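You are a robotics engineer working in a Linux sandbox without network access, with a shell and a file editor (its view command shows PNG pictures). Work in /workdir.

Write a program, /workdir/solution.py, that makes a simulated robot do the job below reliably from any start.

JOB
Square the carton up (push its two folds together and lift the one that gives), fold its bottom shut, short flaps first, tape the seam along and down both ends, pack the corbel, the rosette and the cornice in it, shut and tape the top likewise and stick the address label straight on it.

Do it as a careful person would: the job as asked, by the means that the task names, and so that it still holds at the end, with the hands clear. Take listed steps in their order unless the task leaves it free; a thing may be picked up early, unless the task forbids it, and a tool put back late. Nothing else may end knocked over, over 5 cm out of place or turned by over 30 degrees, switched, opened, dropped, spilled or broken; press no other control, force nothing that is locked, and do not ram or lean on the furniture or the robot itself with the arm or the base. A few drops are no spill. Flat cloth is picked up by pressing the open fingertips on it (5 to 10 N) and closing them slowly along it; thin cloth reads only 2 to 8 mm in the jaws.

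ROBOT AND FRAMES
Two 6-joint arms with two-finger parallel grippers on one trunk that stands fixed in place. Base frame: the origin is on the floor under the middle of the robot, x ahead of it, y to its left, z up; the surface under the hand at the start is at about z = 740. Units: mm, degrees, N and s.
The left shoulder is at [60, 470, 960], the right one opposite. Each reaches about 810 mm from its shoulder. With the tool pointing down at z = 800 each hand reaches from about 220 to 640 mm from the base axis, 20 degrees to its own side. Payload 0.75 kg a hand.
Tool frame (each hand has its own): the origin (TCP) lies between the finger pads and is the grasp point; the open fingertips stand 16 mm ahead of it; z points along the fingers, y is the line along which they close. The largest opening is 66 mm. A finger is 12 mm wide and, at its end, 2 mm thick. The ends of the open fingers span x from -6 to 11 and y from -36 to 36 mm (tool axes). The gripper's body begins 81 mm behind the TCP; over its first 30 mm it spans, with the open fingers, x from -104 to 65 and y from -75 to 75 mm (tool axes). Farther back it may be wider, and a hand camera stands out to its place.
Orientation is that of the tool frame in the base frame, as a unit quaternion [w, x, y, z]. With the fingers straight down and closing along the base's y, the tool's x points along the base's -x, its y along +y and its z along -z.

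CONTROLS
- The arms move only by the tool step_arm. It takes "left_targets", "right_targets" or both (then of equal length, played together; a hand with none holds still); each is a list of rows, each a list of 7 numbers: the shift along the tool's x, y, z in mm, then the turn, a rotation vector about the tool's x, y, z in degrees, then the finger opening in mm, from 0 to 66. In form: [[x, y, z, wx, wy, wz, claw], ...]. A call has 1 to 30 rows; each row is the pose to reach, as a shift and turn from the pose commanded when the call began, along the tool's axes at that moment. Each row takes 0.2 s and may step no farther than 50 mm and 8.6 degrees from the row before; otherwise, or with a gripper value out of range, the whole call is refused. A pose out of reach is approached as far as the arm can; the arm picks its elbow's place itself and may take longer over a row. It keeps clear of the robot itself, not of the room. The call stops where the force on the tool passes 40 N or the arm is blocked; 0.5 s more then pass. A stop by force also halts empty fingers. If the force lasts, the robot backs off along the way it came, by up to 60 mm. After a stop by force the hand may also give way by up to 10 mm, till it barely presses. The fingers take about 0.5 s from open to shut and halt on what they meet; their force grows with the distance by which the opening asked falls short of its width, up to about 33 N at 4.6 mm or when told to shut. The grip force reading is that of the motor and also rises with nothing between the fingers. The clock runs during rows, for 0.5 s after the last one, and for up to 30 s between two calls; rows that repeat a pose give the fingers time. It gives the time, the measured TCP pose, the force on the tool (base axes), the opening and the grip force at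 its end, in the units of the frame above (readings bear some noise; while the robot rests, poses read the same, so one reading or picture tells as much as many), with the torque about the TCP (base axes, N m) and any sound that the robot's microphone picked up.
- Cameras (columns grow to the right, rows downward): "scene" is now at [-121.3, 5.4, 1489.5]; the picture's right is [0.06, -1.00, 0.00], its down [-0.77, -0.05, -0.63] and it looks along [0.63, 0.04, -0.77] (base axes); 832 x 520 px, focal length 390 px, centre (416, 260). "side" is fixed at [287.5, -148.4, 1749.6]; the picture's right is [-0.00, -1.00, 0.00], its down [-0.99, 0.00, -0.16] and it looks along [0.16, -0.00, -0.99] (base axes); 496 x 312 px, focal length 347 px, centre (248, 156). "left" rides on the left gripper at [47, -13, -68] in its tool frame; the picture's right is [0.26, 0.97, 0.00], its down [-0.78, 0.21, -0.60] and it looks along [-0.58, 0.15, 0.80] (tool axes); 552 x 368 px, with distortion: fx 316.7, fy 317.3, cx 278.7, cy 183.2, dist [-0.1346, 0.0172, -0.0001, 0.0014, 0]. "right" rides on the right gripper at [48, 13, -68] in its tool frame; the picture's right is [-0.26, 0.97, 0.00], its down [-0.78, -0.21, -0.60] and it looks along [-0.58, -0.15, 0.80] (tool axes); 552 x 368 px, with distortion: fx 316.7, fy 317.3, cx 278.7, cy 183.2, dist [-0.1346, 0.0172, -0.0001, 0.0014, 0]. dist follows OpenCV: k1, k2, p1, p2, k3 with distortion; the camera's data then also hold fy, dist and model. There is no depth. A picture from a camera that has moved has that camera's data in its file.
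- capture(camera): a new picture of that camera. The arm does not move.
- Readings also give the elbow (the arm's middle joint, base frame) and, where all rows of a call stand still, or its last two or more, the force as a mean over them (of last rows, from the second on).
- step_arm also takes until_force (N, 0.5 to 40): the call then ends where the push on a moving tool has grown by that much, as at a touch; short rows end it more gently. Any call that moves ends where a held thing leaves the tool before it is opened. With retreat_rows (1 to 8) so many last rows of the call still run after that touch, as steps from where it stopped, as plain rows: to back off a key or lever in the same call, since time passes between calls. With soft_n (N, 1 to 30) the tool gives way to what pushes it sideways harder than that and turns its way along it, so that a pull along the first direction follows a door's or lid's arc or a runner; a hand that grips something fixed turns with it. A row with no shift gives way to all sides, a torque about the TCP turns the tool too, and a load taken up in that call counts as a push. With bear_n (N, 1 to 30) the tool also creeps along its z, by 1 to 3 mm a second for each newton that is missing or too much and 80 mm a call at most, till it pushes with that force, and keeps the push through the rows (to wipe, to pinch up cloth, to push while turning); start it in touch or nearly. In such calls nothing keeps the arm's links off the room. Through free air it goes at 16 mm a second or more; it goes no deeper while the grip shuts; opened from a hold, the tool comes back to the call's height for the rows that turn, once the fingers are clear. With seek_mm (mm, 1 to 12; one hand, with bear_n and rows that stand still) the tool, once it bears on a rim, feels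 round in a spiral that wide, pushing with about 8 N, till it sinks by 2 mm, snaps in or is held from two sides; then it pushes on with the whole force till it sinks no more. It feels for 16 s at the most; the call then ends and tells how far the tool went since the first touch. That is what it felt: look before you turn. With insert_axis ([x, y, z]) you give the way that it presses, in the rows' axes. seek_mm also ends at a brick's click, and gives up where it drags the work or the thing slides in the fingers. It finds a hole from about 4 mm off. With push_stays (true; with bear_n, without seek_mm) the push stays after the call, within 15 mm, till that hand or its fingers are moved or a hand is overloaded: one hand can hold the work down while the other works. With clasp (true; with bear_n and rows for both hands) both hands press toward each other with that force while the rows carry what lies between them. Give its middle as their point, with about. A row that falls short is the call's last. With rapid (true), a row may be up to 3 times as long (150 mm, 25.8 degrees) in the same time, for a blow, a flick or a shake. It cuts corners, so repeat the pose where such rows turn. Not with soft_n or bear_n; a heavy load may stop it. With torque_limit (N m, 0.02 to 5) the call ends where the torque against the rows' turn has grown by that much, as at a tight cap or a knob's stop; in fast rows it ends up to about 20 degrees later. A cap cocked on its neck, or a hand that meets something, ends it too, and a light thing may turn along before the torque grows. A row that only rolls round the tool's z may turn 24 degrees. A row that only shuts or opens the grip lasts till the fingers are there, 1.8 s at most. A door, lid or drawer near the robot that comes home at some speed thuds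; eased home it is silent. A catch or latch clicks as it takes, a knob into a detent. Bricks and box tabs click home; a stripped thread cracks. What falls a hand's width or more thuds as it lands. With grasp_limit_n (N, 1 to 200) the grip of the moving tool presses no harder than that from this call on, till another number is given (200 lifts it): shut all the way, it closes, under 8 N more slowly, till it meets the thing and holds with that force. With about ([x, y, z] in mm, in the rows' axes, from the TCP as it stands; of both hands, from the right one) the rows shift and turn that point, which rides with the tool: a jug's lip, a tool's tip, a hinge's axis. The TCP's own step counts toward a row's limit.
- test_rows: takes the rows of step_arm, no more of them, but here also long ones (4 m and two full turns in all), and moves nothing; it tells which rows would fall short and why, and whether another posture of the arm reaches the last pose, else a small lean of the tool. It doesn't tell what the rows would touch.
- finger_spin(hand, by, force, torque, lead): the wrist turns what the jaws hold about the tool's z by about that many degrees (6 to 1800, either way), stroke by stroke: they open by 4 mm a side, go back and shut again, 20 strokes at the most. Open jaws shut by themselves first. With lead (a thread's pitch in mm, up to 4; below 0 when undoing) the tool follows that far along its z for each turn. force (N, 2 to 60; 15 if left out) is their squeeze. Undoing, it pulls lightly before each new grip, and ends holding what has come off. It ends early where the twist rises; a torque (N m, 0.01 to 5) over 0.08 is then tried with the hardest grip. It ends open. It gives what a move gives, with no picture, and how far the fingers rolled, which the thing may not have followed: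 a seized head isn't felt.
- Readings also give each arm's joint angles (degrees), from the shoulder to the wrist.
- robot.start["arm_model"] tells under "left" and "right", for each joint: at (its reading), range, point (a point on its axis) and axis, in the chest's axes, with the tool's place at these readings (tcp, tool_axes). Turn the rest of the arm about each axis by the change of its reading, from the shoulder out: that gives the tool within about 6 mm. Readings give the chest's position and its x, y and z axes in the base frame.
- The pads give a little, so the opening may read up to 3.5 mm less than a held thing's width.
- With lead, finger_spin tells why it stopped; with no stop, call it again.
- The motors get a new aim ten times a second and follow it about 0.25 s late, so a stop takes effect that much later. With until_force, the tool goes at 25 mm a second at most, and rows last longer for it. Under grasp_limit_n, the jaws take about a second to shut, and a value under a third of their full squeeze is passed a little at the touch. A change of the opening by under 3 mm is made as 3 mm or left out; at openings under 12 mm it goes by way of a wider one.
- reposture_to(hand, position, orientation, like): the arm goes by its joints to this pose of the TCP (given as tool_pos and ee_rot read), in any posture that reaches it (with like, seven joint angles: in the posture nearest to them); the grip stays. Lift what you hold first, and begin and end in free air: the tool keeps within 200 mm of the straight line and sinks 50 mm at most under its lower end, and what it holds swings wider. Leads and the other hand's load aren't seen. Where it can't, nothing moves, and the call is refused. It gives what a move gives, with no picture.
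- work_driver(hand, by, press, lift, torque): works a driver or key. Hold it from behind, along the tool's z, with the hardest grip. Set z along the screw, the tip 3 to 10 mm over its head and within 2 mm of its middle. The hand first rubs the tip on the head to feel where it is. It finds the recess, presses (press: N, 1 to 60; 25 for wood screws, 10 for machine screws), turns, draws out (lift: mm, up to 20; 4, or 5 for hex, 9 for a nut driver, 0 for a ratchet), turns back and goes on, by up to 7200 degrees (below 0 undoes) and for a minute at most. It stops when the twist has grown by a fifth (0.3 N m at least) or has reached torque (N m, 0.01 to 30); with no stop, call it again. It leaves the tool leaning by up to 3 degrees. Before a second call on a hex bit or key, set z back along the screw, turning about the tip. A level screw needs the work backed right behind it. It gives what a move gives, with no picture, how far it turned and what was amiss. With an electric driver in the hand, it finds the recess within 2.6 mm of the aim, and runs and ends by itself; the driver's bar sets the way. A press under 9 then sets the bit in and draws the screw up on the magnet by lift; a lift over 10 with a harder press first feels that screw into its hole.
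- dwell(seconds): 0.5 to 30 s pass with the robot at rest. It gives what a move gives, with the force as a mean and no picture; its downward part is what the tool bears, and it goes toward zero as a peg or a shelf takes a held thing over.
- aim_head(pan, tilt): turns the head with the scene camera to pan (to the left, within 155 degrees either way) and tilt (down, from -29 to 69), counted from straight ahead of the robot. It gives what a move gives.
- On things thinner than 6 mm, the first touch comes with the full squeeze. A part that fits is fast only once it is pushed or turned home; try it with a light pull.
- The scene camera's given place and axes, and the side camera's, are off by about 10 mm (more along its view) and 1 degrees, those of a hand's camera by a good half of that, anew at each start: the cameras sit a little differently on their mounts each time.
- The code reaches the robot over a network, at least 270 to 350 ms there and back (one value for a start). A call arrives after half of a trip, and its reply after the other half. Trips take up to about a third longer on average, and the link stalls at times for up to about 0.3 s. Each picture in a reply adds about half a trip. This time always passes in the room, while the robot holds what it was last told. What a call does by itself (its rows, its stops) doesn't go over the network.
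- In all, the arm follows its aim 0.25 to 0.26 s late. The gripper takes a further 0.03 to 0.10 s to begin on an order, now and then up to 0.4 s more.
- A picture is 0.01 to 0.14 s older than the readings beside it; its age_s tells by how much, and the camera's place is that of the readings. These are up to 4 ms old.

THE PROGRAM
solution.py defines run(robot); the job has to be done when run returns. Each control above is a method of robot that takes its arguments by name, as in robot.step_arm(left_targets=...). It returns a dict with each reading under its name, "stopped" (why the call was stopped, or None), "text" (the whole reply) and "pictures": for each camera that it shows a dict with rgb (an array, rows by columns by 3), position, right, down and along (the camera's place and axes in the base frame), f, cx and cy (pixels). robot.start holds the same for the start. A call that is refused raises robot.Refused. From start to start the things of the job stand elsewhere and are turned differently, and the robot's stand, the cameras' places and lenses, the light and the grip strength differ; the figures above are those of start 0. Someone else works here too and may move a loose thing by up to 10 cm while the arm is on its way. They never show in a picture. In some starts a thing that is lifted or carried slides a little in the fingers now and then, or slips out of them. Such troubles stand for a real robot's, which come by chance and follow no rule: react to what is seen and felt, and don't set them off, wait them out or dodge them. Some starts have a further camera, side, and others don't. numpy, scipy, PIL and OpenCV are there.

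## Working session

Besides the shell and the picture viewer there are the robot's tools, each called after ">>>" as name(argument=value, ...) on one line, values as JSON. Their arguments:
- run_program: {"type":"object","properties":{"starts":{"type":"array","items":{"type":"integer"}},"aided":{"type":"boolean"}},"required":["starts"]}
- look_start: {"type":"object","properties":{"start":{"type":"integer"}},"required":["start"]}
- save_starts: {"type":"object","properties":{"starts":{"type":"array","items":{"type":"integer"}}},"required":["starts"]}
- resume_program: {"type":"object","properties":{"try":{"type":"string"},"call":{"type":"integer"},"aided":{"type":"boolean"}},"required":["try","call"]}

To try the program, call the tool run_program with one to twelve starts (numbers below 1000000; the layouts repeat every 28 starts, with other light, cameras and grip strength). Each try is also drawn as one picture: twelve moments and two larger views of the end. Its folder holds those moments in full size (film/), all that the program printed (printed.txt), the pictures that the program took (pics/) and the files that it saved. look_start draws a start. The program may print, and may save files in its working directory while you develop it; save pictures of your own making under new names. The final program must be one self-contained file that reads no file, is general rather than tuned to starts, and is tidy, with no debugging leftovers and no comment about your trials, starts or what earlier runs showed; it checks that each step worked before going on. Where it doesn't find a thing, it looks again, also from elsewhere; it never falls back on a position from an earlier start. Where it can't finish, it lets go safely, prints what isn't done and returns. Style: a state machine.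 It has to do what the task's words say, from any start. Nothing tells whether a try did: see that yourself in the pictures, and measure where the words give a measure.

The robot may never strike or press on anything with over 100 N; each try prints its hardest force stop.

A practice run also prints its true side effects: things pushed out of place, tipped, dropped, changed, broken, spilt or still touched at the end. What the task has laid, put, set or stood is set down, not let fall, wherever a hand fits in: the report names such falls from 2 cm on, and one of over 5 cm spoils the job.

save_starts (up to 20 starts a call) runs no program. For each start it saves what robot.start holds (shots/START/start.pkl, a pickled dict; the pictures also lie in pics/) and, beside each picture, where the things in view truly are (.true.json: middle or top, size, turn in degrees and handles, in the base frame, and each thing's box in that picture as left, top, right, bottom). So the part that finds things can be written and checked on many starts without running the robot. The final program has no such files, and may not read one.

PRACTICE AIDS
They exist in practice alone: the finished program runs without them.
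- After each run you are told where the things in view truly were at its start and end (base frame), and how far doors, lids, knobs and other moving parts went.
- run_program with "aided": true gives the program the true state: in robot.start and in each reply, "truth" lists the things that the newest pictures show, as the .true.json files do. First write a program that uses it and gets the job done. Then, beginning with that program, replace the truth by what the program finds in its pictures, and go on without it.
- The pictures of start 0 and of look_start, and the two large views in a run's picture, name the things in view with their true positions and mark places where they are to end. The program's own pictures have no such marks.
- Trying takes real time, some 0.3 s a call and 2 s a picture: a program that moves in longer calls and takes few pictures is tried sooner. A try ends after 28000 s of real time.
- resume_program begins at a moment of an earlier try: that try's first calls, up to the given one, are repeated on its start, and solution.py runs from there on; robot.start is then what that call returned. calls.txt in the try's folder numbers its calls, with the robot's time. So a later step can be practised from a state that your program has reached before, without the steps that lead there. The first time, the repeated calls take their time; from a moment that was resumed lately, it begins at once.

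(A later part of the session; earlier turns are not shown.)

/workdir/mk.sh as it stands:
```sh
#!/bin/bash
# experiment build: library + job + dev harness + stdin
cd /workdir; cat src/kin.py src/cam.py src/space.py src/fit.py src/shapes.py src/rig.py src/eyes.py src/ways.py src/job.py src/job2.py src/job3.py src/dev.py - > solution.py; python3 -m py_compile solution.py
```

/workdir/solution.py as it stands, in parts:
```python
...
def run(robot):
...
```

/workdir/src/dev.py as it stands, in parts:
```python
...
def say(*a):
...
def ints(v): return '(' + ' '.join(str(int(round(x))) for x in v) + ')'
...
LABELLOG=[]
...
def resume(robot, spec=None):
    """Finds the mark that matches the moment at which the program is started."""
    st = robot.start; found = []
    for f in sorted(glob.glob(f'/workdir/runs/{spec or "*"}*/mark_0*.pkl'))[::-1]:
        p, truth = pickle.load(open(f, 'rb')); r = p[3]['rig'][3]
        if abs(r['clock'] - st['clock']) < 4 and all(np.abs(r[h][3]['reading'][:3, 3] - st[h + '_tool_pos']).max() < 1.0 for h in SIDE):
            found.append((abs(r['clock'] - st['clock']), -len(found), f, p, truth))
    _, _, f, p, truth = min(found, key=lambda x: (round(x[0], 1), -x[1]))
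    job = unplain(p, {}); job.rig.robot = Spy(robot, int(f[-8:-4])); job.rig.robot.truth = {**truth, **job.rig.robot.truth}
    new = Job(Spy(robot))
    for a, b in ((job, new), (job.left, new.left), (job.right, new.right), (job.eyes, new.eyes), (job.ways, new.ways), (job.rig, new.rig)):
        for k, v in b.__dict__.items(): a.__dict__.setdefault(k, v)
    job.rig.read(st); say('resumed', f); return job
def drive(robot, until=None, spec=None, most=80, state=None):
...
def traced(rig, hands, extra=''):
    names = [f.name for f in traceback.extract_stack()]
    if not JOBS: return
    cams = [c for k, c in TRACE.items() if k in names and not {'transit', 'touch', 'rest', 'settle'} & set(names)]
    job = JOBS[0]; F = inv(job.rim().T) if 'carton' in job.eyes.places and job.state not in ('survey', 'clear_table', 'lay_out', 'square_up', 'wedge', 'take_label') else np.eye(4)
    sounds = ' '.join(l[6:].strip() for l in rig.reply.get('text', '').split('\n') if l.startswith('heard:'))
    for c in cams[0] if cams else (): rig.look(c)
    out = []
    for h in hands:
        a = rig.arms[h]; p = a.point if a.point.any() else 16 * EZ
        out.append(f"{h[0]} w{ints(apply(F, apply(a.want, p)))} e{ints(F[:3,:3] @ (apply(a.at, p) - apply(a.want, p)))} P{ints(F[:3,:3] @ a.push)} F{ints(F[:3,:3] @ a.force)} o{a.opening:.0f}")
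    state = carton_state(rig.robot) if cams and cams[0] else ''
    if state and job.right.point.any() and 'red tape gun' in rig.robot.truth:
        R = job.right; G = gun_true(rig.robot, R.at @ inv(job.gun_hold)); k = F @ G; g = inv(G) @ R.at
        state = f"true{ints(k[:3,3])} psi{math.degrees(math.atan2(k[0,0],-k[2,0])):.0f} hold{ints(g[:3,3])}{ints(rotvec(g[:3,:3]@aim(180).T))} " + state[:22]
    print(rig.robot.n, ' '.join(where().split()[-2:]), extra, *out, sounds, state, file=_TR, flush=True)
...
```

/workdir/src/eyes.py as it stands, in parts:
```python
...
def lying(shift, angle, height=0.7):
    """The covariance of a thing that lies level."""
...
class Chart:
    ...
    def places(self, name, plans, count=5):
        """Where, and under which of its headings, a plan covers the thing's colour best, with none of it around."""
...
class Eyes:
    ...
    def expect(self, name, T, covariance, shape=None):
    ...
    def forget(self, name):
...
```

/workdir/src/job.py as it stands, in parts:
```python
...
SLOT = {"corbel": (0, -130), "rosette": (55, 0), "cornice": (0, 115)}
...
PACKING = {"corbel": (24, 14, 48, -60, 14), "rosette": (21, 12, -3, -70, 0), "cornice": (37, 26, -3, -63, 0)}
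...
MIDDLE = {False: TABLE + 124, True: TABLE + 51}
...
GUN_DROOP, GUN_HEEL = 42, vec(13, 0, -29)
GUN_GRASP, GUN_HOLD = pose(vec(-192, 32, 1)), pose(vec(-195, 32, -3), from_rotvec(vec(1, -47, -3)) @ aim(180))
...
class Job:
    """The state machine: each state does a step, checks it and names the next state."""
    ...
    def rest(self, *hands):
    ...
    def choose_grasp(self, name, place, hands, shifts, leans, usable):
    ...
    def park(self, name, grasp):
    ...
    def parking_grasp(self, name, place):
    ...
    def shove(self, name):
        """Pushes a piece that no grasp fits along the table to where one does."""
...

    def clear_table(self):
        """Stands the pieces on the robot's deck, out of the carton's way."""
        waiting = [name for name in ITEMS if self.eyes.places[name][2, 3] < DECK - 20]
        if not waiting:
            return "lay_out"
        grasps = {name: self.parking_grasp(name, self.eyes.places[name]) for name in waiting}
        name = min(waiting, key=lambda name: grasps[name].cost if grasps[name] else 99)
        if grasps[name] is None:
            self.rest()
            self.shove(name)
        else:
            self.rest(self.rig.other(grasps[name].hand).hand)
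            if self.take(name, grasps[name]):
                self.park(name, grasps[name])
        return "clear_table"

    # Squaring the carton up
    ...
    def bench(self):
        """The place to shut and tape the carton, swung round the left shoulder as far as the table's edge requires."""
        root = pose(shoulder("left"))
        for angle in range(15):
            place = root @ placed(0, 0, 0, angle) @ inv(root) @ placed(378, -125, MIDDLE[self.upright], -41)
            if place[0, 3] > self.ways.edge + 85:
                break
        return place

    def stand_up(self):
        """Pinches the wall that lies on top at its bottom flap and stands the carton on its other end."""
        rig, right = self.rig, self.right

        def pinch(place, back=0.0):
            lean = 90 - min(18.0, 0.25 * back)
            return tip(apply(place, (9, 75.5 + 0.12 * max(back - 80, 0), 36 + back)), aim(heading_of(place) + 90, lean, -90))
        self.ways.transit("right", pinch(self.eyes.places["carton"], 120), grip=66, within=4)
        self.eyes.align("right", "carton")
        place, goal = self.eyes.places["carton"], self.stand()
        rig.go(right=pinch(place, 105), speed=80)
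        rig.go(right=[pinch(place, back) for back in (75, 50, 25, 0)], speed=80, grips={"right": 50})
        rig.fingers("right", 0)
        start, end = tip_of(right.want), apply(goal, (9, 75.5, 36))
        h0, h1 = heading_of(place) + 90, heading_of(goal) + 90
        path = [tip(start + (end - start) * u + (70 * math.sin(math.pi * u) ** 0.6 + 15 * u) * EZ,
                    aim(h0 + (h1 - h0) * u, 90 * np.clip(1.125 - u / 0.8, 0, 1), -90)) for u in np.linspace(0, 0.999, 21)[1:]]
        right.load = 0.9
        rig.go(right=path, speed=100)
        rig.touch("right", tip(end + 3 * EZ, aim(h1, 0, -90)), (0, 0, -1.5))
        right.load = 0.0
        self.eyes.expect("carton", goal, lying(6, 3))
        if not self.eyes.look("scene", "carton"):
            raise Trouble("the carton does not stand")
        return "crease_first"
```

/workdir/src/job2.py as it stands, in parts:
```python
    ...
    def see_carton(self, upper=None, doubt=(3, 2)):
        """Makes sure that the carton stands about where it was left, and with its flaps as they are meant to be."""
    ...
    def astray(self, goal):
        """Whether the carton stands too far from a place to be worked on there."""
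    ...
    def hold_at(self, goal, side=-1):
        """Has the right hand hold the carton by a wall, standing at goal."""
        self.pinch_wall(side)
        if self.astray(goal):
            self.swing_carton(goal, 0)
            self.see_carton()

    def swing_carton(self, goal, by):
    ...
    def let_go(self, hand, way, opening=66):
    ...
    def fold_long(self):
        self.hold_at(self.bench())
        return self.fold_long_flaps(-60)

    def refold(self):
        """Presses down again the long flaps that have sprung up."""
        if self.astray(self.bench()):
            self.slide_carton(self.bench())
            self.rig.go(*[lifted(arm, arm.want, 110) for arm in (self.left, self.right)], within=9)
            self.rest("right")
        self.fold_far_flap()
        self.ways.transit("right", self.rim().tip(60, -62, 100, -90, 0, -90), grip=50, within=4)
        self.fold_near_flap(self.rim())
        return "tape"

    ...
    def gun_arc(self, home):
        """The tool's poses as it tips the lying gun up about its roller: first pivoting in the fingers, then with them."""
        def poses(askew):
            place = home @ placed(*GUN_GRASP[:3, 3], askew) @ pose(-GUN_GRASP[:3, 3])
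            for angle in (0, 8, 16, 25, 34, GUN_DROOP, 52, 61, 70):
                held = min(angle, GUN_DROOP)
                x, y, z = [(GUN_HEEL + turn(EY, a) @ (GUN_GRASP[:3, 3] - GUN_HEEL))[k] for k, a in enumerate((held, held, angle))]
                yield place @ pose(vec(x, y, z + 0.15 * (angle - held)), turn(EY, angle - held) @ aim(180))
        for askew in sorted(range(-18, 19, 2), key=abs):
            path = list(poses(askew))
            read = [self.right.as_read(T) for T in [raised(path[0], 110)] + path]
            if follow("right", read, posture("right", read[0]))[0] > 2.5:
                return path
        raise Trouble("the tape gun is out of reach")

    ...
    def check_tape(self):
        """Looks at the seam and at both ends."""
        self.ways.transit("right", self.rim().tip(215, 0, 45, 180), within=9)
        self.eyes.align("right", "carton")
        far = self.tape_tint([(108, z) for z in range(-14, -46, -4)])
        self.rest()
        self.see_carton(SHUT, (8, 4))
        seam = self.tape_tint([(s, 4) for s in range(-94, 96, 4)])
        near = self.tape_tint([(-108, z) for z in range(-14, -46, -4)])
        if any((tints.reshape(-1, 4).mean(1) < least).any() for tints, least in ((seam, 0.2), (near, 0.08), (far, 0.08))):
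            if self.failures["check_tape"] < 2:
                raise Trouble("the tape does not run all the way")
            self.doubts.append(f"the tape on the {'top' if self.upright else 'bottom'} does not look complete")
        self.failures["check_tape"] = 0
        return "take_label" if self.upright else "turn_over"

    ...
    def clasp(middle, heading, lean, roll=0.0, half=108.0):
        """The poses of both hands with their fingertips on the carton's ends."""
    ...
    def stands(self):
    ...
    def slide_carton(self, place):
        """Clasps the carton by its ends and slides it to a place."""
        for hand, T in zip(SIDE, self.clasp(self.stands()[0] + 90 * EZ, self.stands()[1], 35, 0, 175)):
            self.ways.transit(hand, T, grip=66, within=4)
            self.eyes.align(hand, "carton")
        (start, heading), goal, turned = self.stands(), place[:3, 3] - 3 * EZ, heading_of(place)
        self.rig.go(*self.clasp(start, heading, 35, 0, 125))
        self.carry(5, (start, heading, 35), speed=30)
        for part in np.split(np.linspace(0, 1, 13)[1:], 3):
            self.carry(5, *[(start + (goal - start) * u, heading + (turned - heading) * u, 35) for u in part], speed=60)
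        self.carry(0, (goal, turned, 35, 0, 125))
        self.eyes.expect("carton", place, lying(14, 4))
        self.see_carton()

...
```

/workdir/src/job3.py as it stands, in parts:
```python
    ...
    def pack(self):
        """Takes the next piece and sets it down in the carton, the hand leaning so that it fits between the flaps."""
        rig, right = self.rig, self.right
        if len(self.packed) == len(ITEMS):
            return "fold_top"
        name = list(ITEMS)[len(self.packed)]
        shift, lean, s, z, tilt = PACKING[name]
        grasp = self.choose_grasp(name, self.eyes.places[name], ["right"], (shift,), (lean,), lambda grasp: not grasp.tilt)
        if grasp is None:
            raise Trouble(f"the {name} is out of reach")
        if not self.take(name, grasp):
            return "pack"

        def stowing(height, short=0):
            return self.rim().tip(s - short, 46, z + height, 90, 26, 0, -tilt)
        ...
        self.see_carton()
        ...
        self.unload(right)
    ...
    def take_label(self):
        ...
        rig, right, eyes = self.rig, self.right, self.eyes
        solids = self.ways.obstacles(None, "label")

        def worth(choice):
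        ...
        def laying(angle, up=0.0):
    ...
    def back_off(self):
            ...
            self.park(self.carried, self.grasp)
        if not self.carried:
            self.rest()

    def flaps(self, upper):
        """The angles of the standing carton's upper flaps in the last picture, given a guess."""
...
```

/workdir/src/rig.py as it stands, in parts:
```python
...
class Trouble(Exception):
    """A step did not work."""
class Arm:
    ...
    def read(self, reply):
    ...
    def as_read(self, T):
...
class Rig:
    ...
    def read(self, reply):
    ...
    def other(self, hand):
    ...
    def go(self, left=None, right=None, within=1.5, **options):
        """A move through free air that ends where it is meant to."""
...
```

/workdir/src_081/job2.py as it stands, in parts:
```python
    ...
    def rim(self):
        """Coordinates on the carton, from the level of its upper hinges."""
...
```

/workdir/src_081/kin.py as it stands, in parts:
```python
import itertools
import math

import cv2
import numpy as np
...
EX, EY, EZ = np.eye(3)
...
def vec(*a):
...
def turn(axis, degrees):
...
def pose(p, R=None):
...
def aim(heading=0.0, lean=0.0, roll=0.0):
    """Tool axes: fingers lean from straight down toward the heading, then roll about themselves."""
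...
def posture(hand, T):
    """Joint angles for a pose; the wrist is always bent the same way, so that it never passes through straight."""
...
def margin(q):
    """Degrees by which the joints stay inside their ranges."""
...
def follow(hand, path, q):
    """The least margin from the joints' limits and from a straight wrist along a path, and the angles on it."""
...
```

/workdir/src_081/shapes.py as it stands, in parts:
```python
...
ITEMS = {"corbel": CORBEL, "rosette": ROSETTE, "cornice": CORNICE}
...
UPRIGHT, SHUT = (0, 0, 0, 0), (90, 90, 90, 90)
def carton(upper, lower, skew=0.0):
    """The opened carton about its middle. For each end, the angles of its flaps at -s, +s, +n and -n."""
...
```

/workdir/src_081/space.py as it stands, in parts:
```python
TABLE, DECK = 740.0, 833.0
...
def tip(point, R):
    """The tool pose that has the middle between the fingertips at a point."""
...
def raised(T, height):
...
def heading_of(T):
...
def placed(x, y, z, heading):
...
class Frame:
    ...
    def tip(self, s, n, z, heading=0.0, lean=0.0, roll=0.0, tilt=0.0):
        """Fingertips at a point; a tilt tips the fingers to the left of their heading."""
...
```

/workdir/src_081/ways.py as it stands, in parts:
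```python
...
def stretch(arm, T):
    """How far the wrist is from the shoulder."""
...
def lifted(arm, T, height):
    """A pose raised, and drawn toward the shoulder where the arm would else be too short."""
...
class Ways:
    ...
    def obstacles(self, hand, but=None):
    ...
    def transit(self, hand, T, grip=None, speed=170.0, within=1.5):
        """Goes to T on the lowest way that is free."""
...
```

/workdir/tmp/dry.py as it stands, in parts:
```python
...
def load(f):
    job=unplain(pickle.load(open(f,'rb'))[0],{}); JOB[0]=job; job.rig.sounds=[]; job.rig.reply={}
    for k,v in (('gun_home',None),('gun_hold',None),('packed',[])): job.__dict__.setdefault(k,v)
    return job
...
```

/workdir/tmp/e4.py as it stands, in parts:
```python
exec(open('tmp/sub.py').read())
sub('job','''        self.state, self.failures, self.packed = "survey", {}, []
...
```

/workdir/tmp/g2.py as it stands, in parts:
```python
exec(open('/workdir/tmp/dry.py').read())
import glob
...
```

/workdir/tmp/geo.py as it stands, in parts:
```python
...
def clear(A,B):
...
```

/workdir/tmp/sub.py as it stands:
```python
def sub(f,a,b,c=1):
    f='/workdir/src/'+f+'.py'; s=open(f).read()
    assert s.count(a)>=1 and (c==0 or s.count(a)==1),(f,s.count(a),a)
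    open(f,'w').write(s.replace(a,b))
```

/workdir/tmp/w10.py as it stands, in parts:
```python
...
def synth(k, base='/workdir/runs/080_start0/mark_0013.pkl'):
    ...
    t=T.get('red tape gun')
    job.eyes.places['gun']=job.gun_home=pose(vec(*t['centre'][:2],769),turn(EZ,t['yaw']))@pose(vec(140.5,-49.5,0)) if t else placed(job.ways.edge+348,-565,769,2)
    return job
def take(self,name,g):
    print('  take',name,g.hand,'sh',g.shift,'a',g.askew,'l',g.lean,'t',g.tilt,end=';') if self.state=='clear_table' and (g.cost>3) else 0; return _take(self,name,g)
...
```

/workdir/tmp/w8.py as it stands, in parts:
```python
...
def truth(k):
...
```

```bash
cd /workdir; cat > tmp/e5.py <<'E'
exec(open('tmp/sub.py').read())
sub('kin','import math\n','import math\nfrom collections import Counter\n')
sub('job3','''        self.hold_at(self.bench())
        self.let_go("right", self.rim().tip(5, -76.5, 110), 50)
        self.see_carton()
''','''        if self.astray(self.bench()):
            self.hold_at(self.bench())
            self.let_go("right", self.rim().tip(5, -76.5, 110), 50)
            self.see_carton()
''')
sub('job3','''        solids = self.ways.obstacles(None, "label")
''','''        if self.carried:
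            return "stick_label"
        solids = self.ways.obstacles(None, "label")
''')
sub('job3','''        self.see_carton()
        self.ways.transit("right", laying(38, 25)''','''        if not self.carried:
            return "dab_label"
        self.see_carton()
        self.ways.transit("right", laying(38, 25)''')
sub('dev','''    job.rig.read(st); say(''','''    job.failures, job.visits = Counter(), Counter()
    job.rig.read(st); say(''')
sub('dev','''job.state not in ('survey',''','''job.state not in ('recover', 'survey',''')
s=open('tmp/dry.py').read()
s=s.replace("(('gun_home',None),","(('upright',False),('gun_shelved',True),('doubts',[]),('carried',None),('failed',None),('gun_home',None),").replace("    return job\ndef run","    job.failures=Counter(); job.visits=Counter()\n    return job\ndef run")
s+="\nJob.tape_tint=lambda self,spots: np.ones(len(spots))\n"
open('tmp/dry.py','w').write(s)
E
python3 tmp/e5.py; cd tmp; (V=1 timeout 500 python3 w10.py done 3 1 > o1.txt 2>&1 &  V=1 timeout 500 python3 w10.py done 22 0 > o2.txt 2>&1; wait); cat o1.txt o2.txt | cut -c1-170
```

```text
### 3    ! r 22 tip (420 -563 973) st568 q4 108 m2 other367 body181 tape:1898 put_gun_back:1905
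   ! r 22 tip (529 -465 1055) st554 q4 71 m2 other220 body228 tape:1863
17s
### 1   take cornice right sh -34 a 0 l 50 t -6;   ! r 19 tip (450 -61 917) st597 q4 48 m21 other259 body102 stand_up:1590
   ! r 11 tip (510 -537 973) st591 q4 75 m1 other244 body150 tape:1862 take_gun:1790
   ! r 24 tip (537 -465 1020) st591 q4 116 m1 other189 body201 tape:1863
   ! r 23 tip (510 -537 973) st591 q4 114 m1 other474 body187 tape:1898 put_gun_back:1905
TROUBLE the cornice is out of reach ['pack:2012']
14s
### 22   take cornice left sh 0 a 0 l 38 t 0;TROUBLE the tape gun is out of reach ['tape:1862', 'take_gun:1775', '<genexpr>:1775', 'sight:1336', '<lambda>:1775', 'gun_arc
6s
### 0   take cornice left sh 0 a -7 l 14 t -6;  SHOVE corbel;   ! r 19 tip (450 -61 917) st597 q4 48 m21 other259 body102 stand_up:1590
27s
```

```bash
cd /workdir; grep -hE " (gun|label) ok" runs/081_start22/log.txt | tail -4 | cut -c1-120; grep -E "take|cornice ok" runs/081_start1/log.txt | tail -8| cut -c1-120; cd tmp; cat > o.py <<'E'
from w10 import *
print(truth(22).keys())
job=synth(22); print(job.eyes.places['gun'][:3,3], heading_of(job.eyes.places['gun']))
job=synth(1); VERB[0]=0; run(job,'lay_out')
for n in ITEMS: print(n,ints(job.eyes.places[n][:3,3]),round(heading_of(job.eyes.places[n])))
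job.eyes.forget('carton')
for n in ITEMS:
    shift, lean, s, z, tilt = PACKING[n]
    keep=dict(job.eyes.places)
    ok=[h for h in range(0,180,6) if job.choose_grasp(n,placed(*SLOT[n],DECK,h),['right'],(shift,),(lean,),lambda g:not g.tilt)]
    print(n,ok); job.eyes.forget(n)
E
python3 o.py
```

```text
  101 s gun ok q0.74 n64 at(714 -528 769) h14 tw(-1 1 -1 0 0 0) err(6 -9 0) -1
  101 s label ok q0.92 n50 at(718 -320 815) h-97 tw(0 0 0 0 0 0) err(6 -10 0) -0
  114 s gun ok q0.74 n63 at(713 -528 769) h14 tw(-1 0 -1 0 0 0) err(6 -9 0) -1
  114 s label ok q0.93 n50 at(718 -319 815) h-97 tw(0 0 0 0 0 0) err(6 -9 0) -0
  9 r cornice ok q0.70 n28 at(616 34 740) h-149 tw(-2 1 2 0 0 0) err(3 3 0) -0
  11 s cornice ok q0.85 n57 at(616 33 740) h-149 tw(0 0 0 0 0 0) err(3 2 0) -0
  take corbel left end 180 shift 0 askew 0 lean 14 tilt 0
  take rosette left end 0 shift 0 askew 0 lean 14 tilt 0
  take cornice right end 180 shift -34 askew 0 lean 42 tilt 0
  67 r cornice ok q0.75 n147 at(617 31 740) h-150 tw(10 -8 -3 0 0 0) err(4 0 0) -1
  71 r cornice ok q0.65 n152 at(618 30 740) h-150 tw(4 -2 -2 0 0 0) err(5 -1 0) -1
  89 r cornice ok q0.79 n137 at(0 113 833) h-121 tw(0 -2 -2 0 0 3) err(13 1 0) -2
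dict_keys(['carton', 'corbel', 'carton inside', 'rosette', 'cornice', 'address label', 'carton back bottom flap', 'carton left bottom flap', 'carton front bottom flap', 'carton back wall', 'brass wing nut', 'carton left wall', 'carton back top flap', 'cheek block', 'carton left top flap'])
[ 688. -565.  769.] 2.0
  take cornice right sh -34 a 0 l 50 t -6;corbel (0 -130 833) 90
rosette (55 0 833) -90
cornice (0 115 833) -124
corbel [0, 6, 12, 18, 24, 30, 36, 42, 48, 54, 60, 66, 72, 78, 84, 90, 96, 102, 108, 114, 120, 126, 132, 138, 144, 150, 156, 162, 168, 174]
rosette [0, 6, 12, 18, 24, 30, 36, 42, 48, 54, 60, 66, 72, 78, 84, 90, 96, 102, 108, 114, 120, 126, 132, 138, 144, 150, 156, 162, 168, 174]
cornice [0, 6, 12, 66, 72, 78, 84, 90, 96, 102, 108, 114, 120, 126, 132, 138, 144, 150, 156, 162, 168, 174]
```

```bash
cd /workdir; cat > tmp/e6.py <<'E'
exec(open('tmp/sub.py').read())
sub('job3','''        if grasp is None:
            raise Trouble(f"the {name} is out of reach")
        if not self.take(name, grasp):
            return "pack"
''','''        if grasp is None:
            self.fetch(name, self.parking_grasp(name, self.eyes.places[name]))
            self.rest("left")
        if grasp is None or not self.take(name, grasp):
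            return "pack"
''')
sub('job','''        if grasps[name] is None:
            self.rest()
            self.shove(name)
        else:
            self.rest(self.rig.other(grasps[name].hand).hand)
            if self.take(name, grasps[name]):
                self.park(name, grasps[name])
        return "clear_table"
''','''        self.fetch(name, grasps[name])
        return "clear_table"
''')
sub('job','''    def clear_table(self):''','''    def fetch(self, name, grasp):
        """Brings a piece to its slot on the deck or, without a grasp for it, nearer to where there is one."""
        if grasp is None:
            self.rest()
            self.shove(name)
        else:
            self.rest(self.rig.other(grasp.hand).hand)
            if self.take(name, grasp):
                self.park(name, grasp)

    def clear_table(self):''')
s=open('tmp/w10.py').read().replace("placed(job.ways.edge+348,-565,769,2)","placed(713,-528,769,14) if k==22 else placed(job.ways.edge+348,-565,769,2)"); open('tmp/w10.py','w').write(s)
E
python3 tmp/e6.py; cd tmp; (V=1 timeout 500 python3 w10.py done 1 8 14 > o1.txt 2>&1 &  V=1 timeout 500 python3 w10.py done 22 15 > o2.txt 2>&1; wait); cat o1.txt o2.txt | cut -c1-170
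```

```text
### 1   take cornice right sh -34 a 0 l 50 t -6;   ! r 19 tip (450 -61 917) st597 q4 48 m21 other259 body102 stand_up:1594
   ! r 11 tip (510 -537 973) st591 q4 75 m1 other244 body150 tape:1866 take_gun:1794
   ! r 24 tip (537 -465 1020) st591 q4 116 m1 other189 body201 tape:1867
   ! r 23 tip (510 -537 973) st591 q4 114 m1 other474 body187 tape:1902 put_gun_back:1909
   ! r 11 tip (510 -537 973) st591 q4 75 m1 other258 body150 tape:1866 take_gun:1794
   ! r 25 tip (534 -420 980) st585 q4 101 m1 other153 body220 tape:1867
   ! r 22 tip (510 -537 973) st591 q4 109 m1 other484 body201 tape:1902 put_gun_back:1909
21s
### 8   take rosette left sh 0 a 14 l 50 t 0;   ! r 19 tip (450 -61 917) st597 q4 48 m21 other259 body102 stand_up:1594
   ! r 11 tip (510 -537 973) st591 q4 75 m1 other244 body151 tape:1866 take_gun:1794
   ! r 24 tip (537 -465 1020) st591 q4 116 m1 other189 body201 tape:1867
   ! r 23 tip (510 -537 973) st591 q4 114 m1 other474 body187 tape:1902 put_gun_back:1909
   ! r 11 tip (510 -537 973) st591 q4 75 m1 other258 body151 tape:1866 take_gun:1794
   ! r 25 tip (534 -420 980) st585 q4 101 m1 other153 body220 tape:1867
   ! r 22 tip (510 -537 973) st591 q4 109 m1 other484 body201 tape:1902 put_gun_back:1909
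16s
### 14   take rosette left sh -14 a -14 l 50 t -6;   ! r 19 tip (450 -61 917) st599 q4 49 m20 other257 body102 stand_up:1594
   ! r 23 tip (536 -390 980) st580 q4 99 m1 other128 body218 tape:1867
19s
### 22   take cornice left sh 0 a 0 l 38 t 0;TROUBLE the tape gun is out of reach ['tape:1866', 'take_gun:1779', '<genexpr>:1779', 'sight:1336', '<lambda>:1779', 'gun_arc
6s
### 15   take corbel right sh -14 a -14 l 46 t -6;   ! r 19 tip (450 -61 917) st597 q4 48 m21 other259 body102 stand_up:1594
   ! r 22 tip (463 -538 973) st573 q4 111 m0 other502 body197 tape:1902 put_gun_back:1909
   ! r 26 tip (523 -423 992) st573 q4 102 m0 other141 body221 tape:1867
   ! r 20 tip (463 -538 973) st573 q4 105 m0 other522 body201 tape:1902 put_gun_back:1909
22s
```

```bash
cd /workdir/tmp; cat > o.py <<'E'
from w10 import *
for k in (22,1,15):
  job=synth(k); home=job.gun_home; print(k,ints(home[:3,3]),round(heading_of(home)))
  def poses(askew,draw):
    place = home @ placed(*GUN_GRASP[:3, 3], askew) @ pose(-GUN_GRASP[:3, 3])
    for angle in (0, 8, 16, 25, 34, GUN_DROOP, 52, 61, 70):
        held = min(angle, GUN_DROOP)
        x, y, z = [(GUN_HEEL + turn(EY, a) @ (GUN_GRASP[:3, 3] - GUN_HEEL))[k] for k, a in enumerate((held, held, angle))]
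        yield place @ pose(vec(x-draw*(angle-held)/28, y, z + 0.15 * (angle - held)), turn(EY, angle - held) @ aim(180))
  for askew in (0,-10,10):
    for draw in (0,50):
      p=list(poses(askew,draw)); p=[raised(p[0],110)]+p+[raised(p[-1],40)]
      print(askew,draw,[(round(stretch(job.right,T)),round(margin(posture('right',T)))) for T in p], ints(posture('right',p[-2])) if posture('right',p[-2]) is not None else '')
E
python3 o.py; sed -n 12,24p ../src/kin.py
```

```text
22 (713 -528 769) 14
0 0 [(480, 18), (465, 18), (472, 18), (484, 17), (503, 17), (527, 16), (550, 15), (587, 14), (617, -90), (643, -90), (654, -90)] 
0 50 [(480, 18), (465, 18), (472, 18), (484, 17), (503, 17), (527, 16), (550, 15), (571, 14), (586, 15), (597, 4), (609, -90)] (-5 53 31 -10 122 158)
-10 0 [(480, 8), (465, 8), (472, 8), (485, 8), (505, 7), (529, 7), (554, 6), (591, 6), (622, -90), (649, -90), (660, -90)] 
-10 50 [(480, 8), (465, 8), (472, 8), (485, 8), (505, 7), (529, 7), (554, 6), (575, 6), (590, 7), (601, 0), (614, -90)] (-6 56 25 -6 126 167)
10 0 [(480, 28), (465, 28), (472, 28), (483, 27), (501, 26), (523, 25), (545, 24), (580, 22), (608, -90), (633, -90), (644, -90)] 
10 50 [(480, 28), (465, 28), (472, 28), (483, 27), (501, 26), (523, 25), (545, 24), (565, 23), (579, 20), (589, 9), (601, -1)] (-3 49 38 -14 117 150)
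1 (638 -565 769) 2
0 0 [(409, 7), (391, 7), (399, 7), (412, 7), (433, 6), (458, 6), (483, 5), (521, 4), (552, 4), (579, 5), (591, 1)] (-7 45 46 -5 117 170)
0 50 [(409, 7), (391, 7), (399, 7), (412, 7), (433, 6), (458, 6), (483, 5), (505, 5), (520, 5), (531, 5), (545, 5)] (-7 32 69 -5 107 170)
-10 0 [(409, -3), (391, -3), (399, -3), (413, -3), (433, -3), (459, -3), (484, -3), (523, -3), (554, -3), (581, -3), (594, -3)] (-10 46 44 -1 118 178)
-10 50 [(409, -3), (391, -3), (399, -3), (413, -3), (433, -3), (459, -3), (484, -3), (506, -3), (522, -3), (533, -3), (547, -3)] (-10 33 68 -1 107 178)
10 0 [(409, 17), (391, 17), (399, 17), (411, 16), (431, 16), (456, 15), (480, 14), (517, 12), (547, 12), (573, 12), (585, 4)] (-4 43 49 -8 114 163)
10 50 [(409, 17), (391, 17), (399, 17), (411, 16), (431, 16), (456, 15), (480, 14), (501, 13), (516, 12), (527, 12), (541, 13)] (-5 31 70 -8 105 163)
15 (591 -566 769) 2
0 0 [(366, 9), (346, 9), (353, 9), (367, 8), (388, 8), (413, 7), (439, 6), (477, 5), (508, 5), (534, 5), (548, 5)] (-7 33 68 -5 107 170)
0 50 [(366, 9), (346, 9), (353, 9), (367, 8), (388, 8), (413, 7), (439, 6), (461, 5), (477, 5), (488, 5), (502, 6)] (-8 23 84 -5 100 170)
-10 0 [(366, -1), (346, -1), (354, -1), (367, -1), (389, -2), (415, -2), (441, -2), (479, -2), (510, -2), (537, -2), (551, -2)] (-11 34 66 -1 108 177)
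-10 50 [(366, -1), (346, -1), (354, -1), (367, -1), (389, -2), (415, -2), (441, -2), (463, -2), (479, -2), (490, -2), (504, -2)] (-11 24 83 -1 101 177)
10 0 [(366, 19), (346, 19), (353, 18), (366, 18), (386, 17), (411, 16), (436, 15), (473, 12), (503, 11), (528, 11), (542, 12)] (-4 32 70 -8 105 164)
10 50 [(366, 19), (346, 19), (353, 18), (366, 18), (386, 17), (411, 16), (436, 15), (457, 13), (472, 12), (483, 12), (498, 13)] (-6 22 86 -8 99 163)
UPPER, FORE, HAND = math.hypot(300.0, 60.0), 300.0, 199.7
CRANK = math.atan2(60.0, 300.0)
LIMITS = np.array([[-175, 175], [-104, 70], [2, 178], [-175, 175], [-105, 126], [-175, 175]], float)


def vec(*a):
    return np.array(a, float)


def unit(v):
    return np.asarray(v, float) / np.linalg.norm(v)
```

```bash
cd /workdir; cat > tmp/e7.py <<'E'
exec(open('tmp/sub.py').read())
sub('job2','''        def poses(askew):
''','''        def poses(askew, draw):
''')
sub('job2','''                yield place @ pose(vec(x, y, z + 0.15 * (angle - held)), turn(EY, angle - held) @ aim(180))
        for askew in sorted(range(-18, 19, 2), key=abs):
            path = list(poses(askew))
            read = [self.right.as_read(T) for T in [raised(path[0], 110)] + path]
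            if follow("right", read, posture("right", read[0]))[0] > 2.5:''','''                yield place @ pose(vec(x, y, z) + vec(-draw, 0, 0.15) * (angle - held), turn(EY, angle - held) @ aim(180))
        for askew, draw in sorted(itertools.product(range(-18, 19, 2), (0, 1, 2, 3)), key=lambda way: abs(way[0]) + 3 * way[1]):
            path = list(poses(askew, draw))
            read = [self.right.as_read(T) for T in [raised(path[0], 110)] + path + [raised(path[-1], 40)]]
            if follow("right", read, posture("right", read[0]))[0] > 4:''')
sub('job2','''"""The tool's poses as it tips the lying gun up about its roller: first pivoting in the fingers, then with them."""''','''"""The tool's poses as it tips the lying gun up about its roller: first pivoting in the fingers, then with them.

        Where the arm is at its limits, the gun is taken askew or drawn nearer meanwhile.
        """''')
E
python3 tmp/e7.py; cd tmp; (V=1 timeout 500 python3 w10.py done 22 2 > o1.txt 2>&1 &  V=1 timeout 500 python3 w10.py done 15 26 > o2.txt 2>&1; wait); cat o1.txt o2.txt | cut -c1-170; cd ..; ./mk.sh <<'E'
def run(robot):
    LABELLOG.clear()
    drive(robot)
E
```

```text
### 22   take cornice left sh 0 a 0 l 38 t 0;TROUBLE the right hand cannot reach [ 650. -239. 1084.] ['tape:1870', 'transit:1175']
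7s
### 2   SHOVE cornice;  take cornice left sh -18 a 7 l 46 t 0;   ! r 19 tip (450 -61 917) st598 q4 48 m21 other258 body102 stand_up:1594
32s
### 15   take corbel right sh -14 a -14 l 46 t -6;   ! r 19 tip (450 -61 917) st597 q4 48 m21 other259 body102 stand_up:1594
   ! r 22 tip (463 -538 973) st573 q4 111 m0 other502 body197 tape:1905 put_gun_back:1912
   ! r 26 tip (523 -423 992) st573 q4 102 m0 other141 body221 tape:1870
   ! r 20 tip (463 -538 973) st573 q4 105 m0 other522 body201 tape:1905 put_gun_back:1912
23s
### 26   take rosette right sh -8 a -7 l 38 t 0;   ! r 19 tip (450 -61 917) st597 q4 48 m21 other259 body102 stand_up:1594
   ! r 22 tip (462 -538 973) st572 q4 111 m0 other502 body196 tape:1905 put_gun_back:1912
   ! r 26 tip (523 -423 992) st572 q4 102 m0 other140 body221 tape:1870
   ! r 20 tip (462 -538 973) st572 q4 104 m0 other522 body201 tape:1905 put_gun_back:1912
19s
```

```bash
cd /workdir/tmp; cat > o.py <<'E'
from w10 import *
import copy
for x,y,h in eval(sys.argv[1]):
    job=synth(22); VERB[0]=1
    for n in ITEMS: job.eyes.places[n]=placed(*SLOT[n],DECK,90)
    Job.bench=lambda self: placed(x,y,MIDDLE[self.upright],h)
    job.eyes.expect('carton',job.bench(),lying(1,1),carton((90,90,0,0),UPRIGHT)); job.state='fold_long'
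    print('##',x,y,h); run(job,'done')
E
python3 o.py "[(409,-107,-38),(405,-115,-44),(405,-125,-48)]" > o1.txt & python3 o.py "[(405,-125,-41),(405,-100,-44),(400,-112,-41)]" > o2.txt; wait; cat o1.txt o2.txt | cut -c1-130
```

```text
## 409 -107 -38
TROUBLE the right hand cannot reach [ 578. -239.  957.] ['check_tape:1934', 'transit:1175']
## 405 -115 -44
   ! r 14 tip (534 -239 951) st605 q4 81 m8 other222 body123 turn_over:1982 slide_carton:1968
   ! r 26 tip (539 -440 975) st580 q4 102 m2 other158 body218 tape:1870
## 405 -125 -48
   ! r 19 tip (558 -455 1010) st580 q4 65 m2 other223 body197 tape:1870
## 405 -125 -41
TROUBLE the right hand cannot reach [ 540. -242.  951.] ['turn_over:1982', 'slide_carton:1968', 'transit:1175']
## 405 -100 -44
TROUBLE the right hand cannot reach [ 534. -224.  951.] ['turn_over:1982', 'slide_carton:1968', 'transit:1175']
## 400 -112 -41
TROUBLE the right hand cannot reach [ 535. -229.  951.] ['turn_over:1982', 'slide_carton:1968', 'transit:1175']
```

```bash
cd /workdir; cat > tmp/e8.py <<'E'
exec(open('tmp/sub.py').read())
s=open('src/job.py').read(); a=s.index('        """The place to shut and tape the carton, swung'); b=s.index('    def stand_up')
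s=s[:a]+'''        """The place to shut and tape the carton."""
        x = max(378, self.ways.edge + 65)
        return placed(x, -125, MIDDLE[self.upright], -41 - 0.26 * (x - 378))

'''+s[b:]; open('src/job.py','w').write(s)
sub('job2','''self.clasp(self.stands()[0] + 90 * EZ, self.stands()[1], 35, 0, 175)):
            self.ways.transit(hand, T, grip=66, within=4)''','''self.clasp(*self.stands(), 35, 0, 175)):
            self.ways.transit(hand, lifted(self.rig.arms[hand], T, 90), grip=66, within=4)''')
sub('job2','''        self.rig.go(*self.clasp(start, heading, 35, 0, 125))''','''        self.rig.go(*zip(self.clasp(start + 60 * EZ, heading, 35, 0, 140), self.clasp(start, heading, 35, 0, 125)))''')
sub('job2','''self.rim().tip(215, 0, 45, 180), within=9)''','''lifted(self.right, self.rim().tip(215, 0, 0, 180), 45), within=9)''')
E
python3 tmp/e8.py; cd tmp; (V=1 timeout 500 python3 w10.py done 22 > o1.txt 2>&1 &  V=1 timeout 500 python3 w10.py done 4 > o2.txt 2>&1; wait); cat o1.txt o2.txt | cut -c1-170; cd ..; ./mk.sh <<'E'
def run(robot):
    drive(robot)
E
```

```text
### 22   take cornice left sh 0 a 0 l 38 t 0;   ! l 22 tip (396 23 1051) st599 q4 73 m25 other50 body88 fold_long:1742 fold_long_flaps:1733 fold_far_flap:1697
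   ! l 21 tip (462 7 1007) st600 q4 58 m26 other66 body56 fold_long:1742 fold_long_flaps:1733 fold_far_flap:1697
   ! r 19 tip (558 -455 1010) st580 q4 65 m2 other223 body197 tape:1866
18s
### 4    ! r 1 tip (293 -351 750) st216 q4 8 m29 other90 body15 lay_out:1491
   ! r 2 tip (293 -351 750) st216 q4 8 m29 other90 body15 lay_out:1491
   ! r 8 tip (297 -305 750) st244 q4 8 m29 other91 body16 lay_out:1491
   ! r 19 tip (450 -61 917) st597 q4 48 m21 other259 body102 stand_up:1590
18s
```

>>> run_program(starts=[1,3,6,8,9,10,11,12,13,14,15,22], aided=true)

```text
start 1: the program ran to its end; ended at 1310 s after 658 calls; force stops 0; side effects: none; picture: runs/083_start1/film.png
truly, at the start (base frame, mm): carton middle [490.0, -140.0, 742.0], turned -90.0 degrees; corbel middle [469.0, 24.0, 765.0], turned 97.0 degrees; carton inside top [448.0, -140.0, 818.0], turned -90.0 degrees; rosette middle [401.0, 153.0, 751.0], turned 155.0 degrees; cornice middle [613.0, 31.0, 757.0], turned -149.0 degrees; address label middle [685.0, -365.0, 815.0], turned -90.0 degrees; carton back bottom flap middle [404.0, -290.0, 751.0], turned to 0.0 degrees (shut 90.0, open 0.0); carton front bottom flap middle [404.0, -140.0, 742.0], turned to 0.0 degrees (shut 90.0, open 0.0); carton left bottom flap middle [408.0, -110.0, 748.0], turned to 0.0 degrees (shut 90.0, open 0.0); brass wing nut middle [420.0, 228.0, 750.0], turned -90.0 degrees; carton back wall middle [490.0, -290.0, 751.0], turned to 178.0 degrees (shut 90.0, open 0.0); carton left wall middle [490.0, -110.0, 748.0], turned to 2.0 degrees (shut 90.0, open 0.0); cheek block middle [410.0, 298.0, 760.0], turned -90.0 degrees; brass wing nut middle [490.0, 228.0, 750.0], turned -90.0 degrees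; green pillar middle [505.0, 300.0, 789.0], turned -90.0 degrees; carton back top flap middle [576.0, -290.0, 751.0], turned to 0.0 degrees (shut 90.0, open 0.0)
truly, at the end (base frame, mm): carton middle [335.0, -195.0, 790.0], turned 140.0 degrees; corbel middle [422.0, -149.0, 772.0], turned 51.0 degrees; carton inside top [384.0, -136.0, 748.0], turned 140.0 degrees; rosette middle [390.0, -102.0, 757.0], turned 49.0 degrees; cornice middle [366.0, -143.0, 778.0], turned -133.0 degrees; address label middle [685.0, -365.0, 815.0], turned -90.0 degrees; cheek block middle [410.0, 360.0, 760.0], turned -90.0 degrees; cheek block middle [410.0, 298.0, 760.0], turned -90.0 degrees; red pillar middle [505.0, 360.0, 784.0], turned -90.0 degrees; green pillar middle [505.0, 300.0, 789.0], turned -90.0 degrees; red tape gun middle [515.0, -513.0, 769.0], turned 1.0 degrees; mould slipper middle [455.0, 560.0, 800.0], turned -90.0 degrees; brass wing nut middle [420.0, 228.0, 750.0], turned -90.0 degrees; brass wing nut middle [490.0, 228.0, 750.0], turned -90.0 degrees; carton front top flap middle [360.0, -166.0, 838.0], turned to 90.2 degrees (shut 90.0, open 0.0); carton left top flap middle [434.0, -179.0, 834.0], turned to 90.0 degrees (shut 90.0, open 0.0)
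truly, parts that move: carton back bottom flap turns from 90 (shut) to 0 (open) degrees: 0 at the start, -2.6 to 90.4 on the way, 90.1 at the end; carton front bottom flap turns from 90 (shut) to 0 (open) degrees: 0 at the start, -3.4 to 90.4 on the way, 90.1 at the end; carton left bottom flap turns from 90 (shut) to 0 (open) degrees: 0 at the start, 0 to 163.6 on the way, 89.8 at the end; carton back wall turns from 90 (shut) to 0 (open) degrees: 178 at the start, 86 to 178 on the way, 92.4 at the end; carton left wall turns from 90 (shut) to 0 (open) degrees: 2 at the start, 2 to 94 on the way, 87.6 at the end; carton back top flap turns from 90 (shut) to 0 (open) degrees: 0 at the start, -1.8 to 90.7 on the way, 90.3 at the end; carton left top flap turns from 90 (shut) to 0 (open) degrees: 0 at the start, 0 to 106.6 on the way, 90 at the end; carton front top flap turns from 90 (shut) to 0 (open) degrees: 0 at the start, -6.5 to 90.4 on the way, 90.2 at the end

start 3: the program ran to its end; ended at 515 s after 260 calls; force stops 3, the hardest at 44 N; side effects: cast corbel is still touched; cast rosette is still touched; cast cornice is still touched; picture: runs/083_start3/film.png
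truly, at the start (base frame, mm): carton middle [412.0, -198.0, 742.0], turned -89.0 degrees; corbel middle [264.0, -5.0, 765.0], turned -118.0 degrees; carton inside top [370.0, -199.0, 818.0], turned -89.0 degrees; rosette middle [456.0, -22.0, 751.0], turned -55.0 degrees; cornice middle [368.0, 100.0, 757.0], turned -101.0 degrees; address label middle [589.0, -370.0, 815.0], turned -94.0 degrees; carton back bottom flap middle [329.0, -350.0, 751.0], turned to 0.0 degrees (shut 90.0, open 0.0); carton back wall middle [415.0, -348.0, 751.0], turned to 178.0 degrees (shut 90.0, open 0.0); carton left bottom flap middle [329.0, -170.0, 748.0], turned to 0.0 degrees (shut 90.0, open 0.0); carton left wall middle [411.0, -168.0, 748.0], turned to 2.0 degrees (shut 90.0, open 0.0); brass wing nut middle [320.0, 228.0, 750.0], turned -90.0 degrees; brass wing nut middle [390.0, 228.0, 750.0], turned -90.0 degrees; carton back top flap middle [502.0, -346.0, 751.0], turned to 0.0 degrees (shut 90.0, open 0.0); push knob middle [475.0, 230.0, 763.0], turned -90.0 degrees; carton front bottom flap middle [326.0, -200.0, 742.0], turned to 0.0 degrees (shut 90.0, open 0.0); red tape gun middle [406.0, -546.0, 769.0], turned 2.0 degrees
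truly, at the end (base frame, mm): carton middle [411.0, -86.0, 864.0], turned 146.0 degrees; corbel middle [-3.0, -130.0, 858.0], turned -88.0 degrees; carton inside top [368.0, -149.0, 906.0], turned 146.0 degrees; rosette middle [52.0, 3.0, 844.0], turned 1.0 degrees; cornice middle [-1.0, 120.0, 850.0], turned -107.0 degrees; address label middle [589.0, -370.0, 815.0], turned -94.0 degrees; red pillar middle [405.0, 360.0, 784.0], turned -90.0 degrees; green pillar middle [405.0, 300.0, 789.0], turned -90.0 degrees; cheek block middle [310.0, 360.0, 760.0], turned -90.0 degrees; cheek block middle [310.0, 298.0, 760.0], turned -90.0 degrees; carton back bottom flap middle [319.0, -208.0, 950.0], turned to 1.1 degrees (shut 90.0, open 0.0); red tape gun middle [406.0, -546.0, 769.0], turned 2.0 degrees; mould slipper middle [355.0, 560.0, 800.0], turned -90.0 degrees; carton back wall middle [319.0, -209.0, 864.0], turned to 92.7 degrees (shut 90.0, open 0.0); brass wing nut middle [320.0, 228.0, 750.0], turned -90.0 degrees; brace middle [485.0, 385.0, 745.0], turned -90.0 degrees
truly, parts that move: carton back bottom flap turns from 90 (shut) to 0 (open) degrees: 0 at the start, -2.3 to 1.1 on the way, 1.1 at the end; carton back wall turns from 90 (shut) to 0 (open) degrees: 178 at the start, 87.5 to 178 on the way, 92.7 at the end; carton left bottom flap turns from 90 (shut) to 0 (open) degrees: 0 at the start, 0 to 162.6 on the way, 103.7 at the end; carton left wall turns from 90 (shut) to 0 (open) degrees: 2 at the start, 2 to 92.5 on the way, 87.3 at the end; carton back top flap turns from 90 (shut) to 0 (open) degrees: 0 at the start, -2.6 to 1.8 on the way, 0.9 at the end; carton front bottom flap turns from 90 (shut) to 0 (open) degrees: 0 at the start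, -4 to 37.8 on the way, 17.8 at the end; carton left top flap turns from 90 (shut) to 0 (open) degrees: 0 at the start, 0 to 0 on the way, 0 at the end; carton front top flap turns from 90 (shut) to 0 (open) degrees: 0 at the start, -0.7 to 1.6 on the way, -0.7 at the end

start 6: the program ran to its end; ended at 1034 s after 529 calls; force stops 2, the hardest at 47 N; side effects: none; picture: runs/083_start6/film.png
truly, at the start (base frame, mm): carton middle [390.0, -140.0, 742.0], turned -90.0 degrees; corbel middle [280.0, 93.0, 765.0], turned -57.0 degrees; carton inside top [348.0, -140.0, 818.0], turned -90.0 degrees; rosette middle [495.0, 129.0, 751.0], turned 53.0 degrees; cornice middle [587.0, 16.0, 757.0], turned 3.0 degrees; address label middle [585.0, -365.0, 815.0], turned -90.0 degrees; carton back wall middle [390.0, -290.0, 751.0], turned to 178.0 degrees (shut 90.0, open 0.0); brass wing nut middle [320.0, 228.0, 750.0], turned -90.0 degrees; brass wing nut middle [390.0, 228.0, 750.0], turned -90.0 degrees; carton back bottom flap middle [304.0, -290.0, 751.0], turned to 0.0 degrees (shut 90.0, open 0.0); carton left wall middle [390.0, -110.0, 748.0], turned to 2.0 degrees (shut 90.0, open 0.0); carton front bottom flap middle [304.0, -140.0, 742.0], turned to 0.0 degrees (shut 90.0, open 0.0); carton left bottom flap middle [308.0, -110.0, 748.0], turned to 0.0 degrees (shut 90.0, open 0.0); push knob middle [475.0, 230.0, 763.0], turned -90.0 degrees; green pillar middle [405.0, 300.0, 789.0], turned -90.0 degrees; carton back top flap middle [476.0, -290.0, 751.0], turned to 0.0 degrees (shut 90.0, open 0.0)
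truly, at the end (base frame, mm): carton middle [361.0, -213.0, 790.0], turned 156.0 degrees; corbel middle [414.0, -124.0, 767.0], turned -109.0 degrees; carton inside top [393.0, -143.0, 748.0], turned 156.0 degrees; rosette middle [364.0, -102.0, 758.0], turned -15.0 degrees; cornice middle [356.0, -145.0, 781.0], turned -105.0 degrees; address label middle [585.0, -365.0, 815.0], turned -90.0 degrees; red pillar middle [405.0, 360.0, 784.0], turned -90.0 degrees; green pillar middle [405.0, 300.0, 789.0], turned -90.0 degrees; cheek block middle [310.0, 360.0, 760.0], turned -90.0 degrees; red tape gun middle [401.0, -510.0, 769.0], turned 4.0 degrees; cheek block middle [310.0, 298.0, 760.0], turned -90.0 degrees; carton front top flap middle [362.0, -212.0, 876.0], turned to 1.5 degrees (shut 90.0, open 0.0); mould slipper middle [355.0, 560.0, 800.0], turned -90.0 degrees; brace middle [485.0, 385.0, 745.0], turned -90.0 degrees; brass wing nut middle [320.0, 228.0, 750.0], turned -90.0 degrees; brass wing nut middle [390.0, 228.0, 750.0], turned -90.0 degrees
truly, parts that move: carton back wall turns from 90 (shut) to 0 (open) degrees: 178 at the start, 87.6 to 178 on the way, 88.9 at the end; carton back bottom flap turns from 90 (shut) to 0 (open) degrees: 0 at the start, -2.1 to 90.3 on the way, 90 at the end; carton left wall turns from 90 (shut) to 0 (open) degrees: 2 at the start, 2 to 92.4 on the way, 91.1 at the end; carton front bottom flap turns from 90 (shut) to 0 (open) degrees: 0 at the start, -3.5 to 90.3 on the way, 90 at the end; carton left bottom flap turns from 90 (shut) to 0 (open) degrees: 0 at the start, 0 to 155.7 on the way, 89.7 at the end; carton back top flap turns from 90 (shut) to 0 (open) degrees: 0 at the start, -0.4 to 12.3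 on the way, 1.3 at the end; carton left top flap turns from 90 (shut) to 0 (open) degrees: 0 at the start, 0 to 101.6 on the way, 60.1 at the end; carton front top flap turns from 90 (shut) to 0 (open) degrees: 0 at the start, -3.2 to 4.8 on the way, 1.5 at the end

start 8: the program ran to its end; ended at 344 s after 178 calls; force stops 0; side effects: cast corbel is still touched; cast rosette is still touched; cast cornice is still touched; picture: runs/083_start8/film.png
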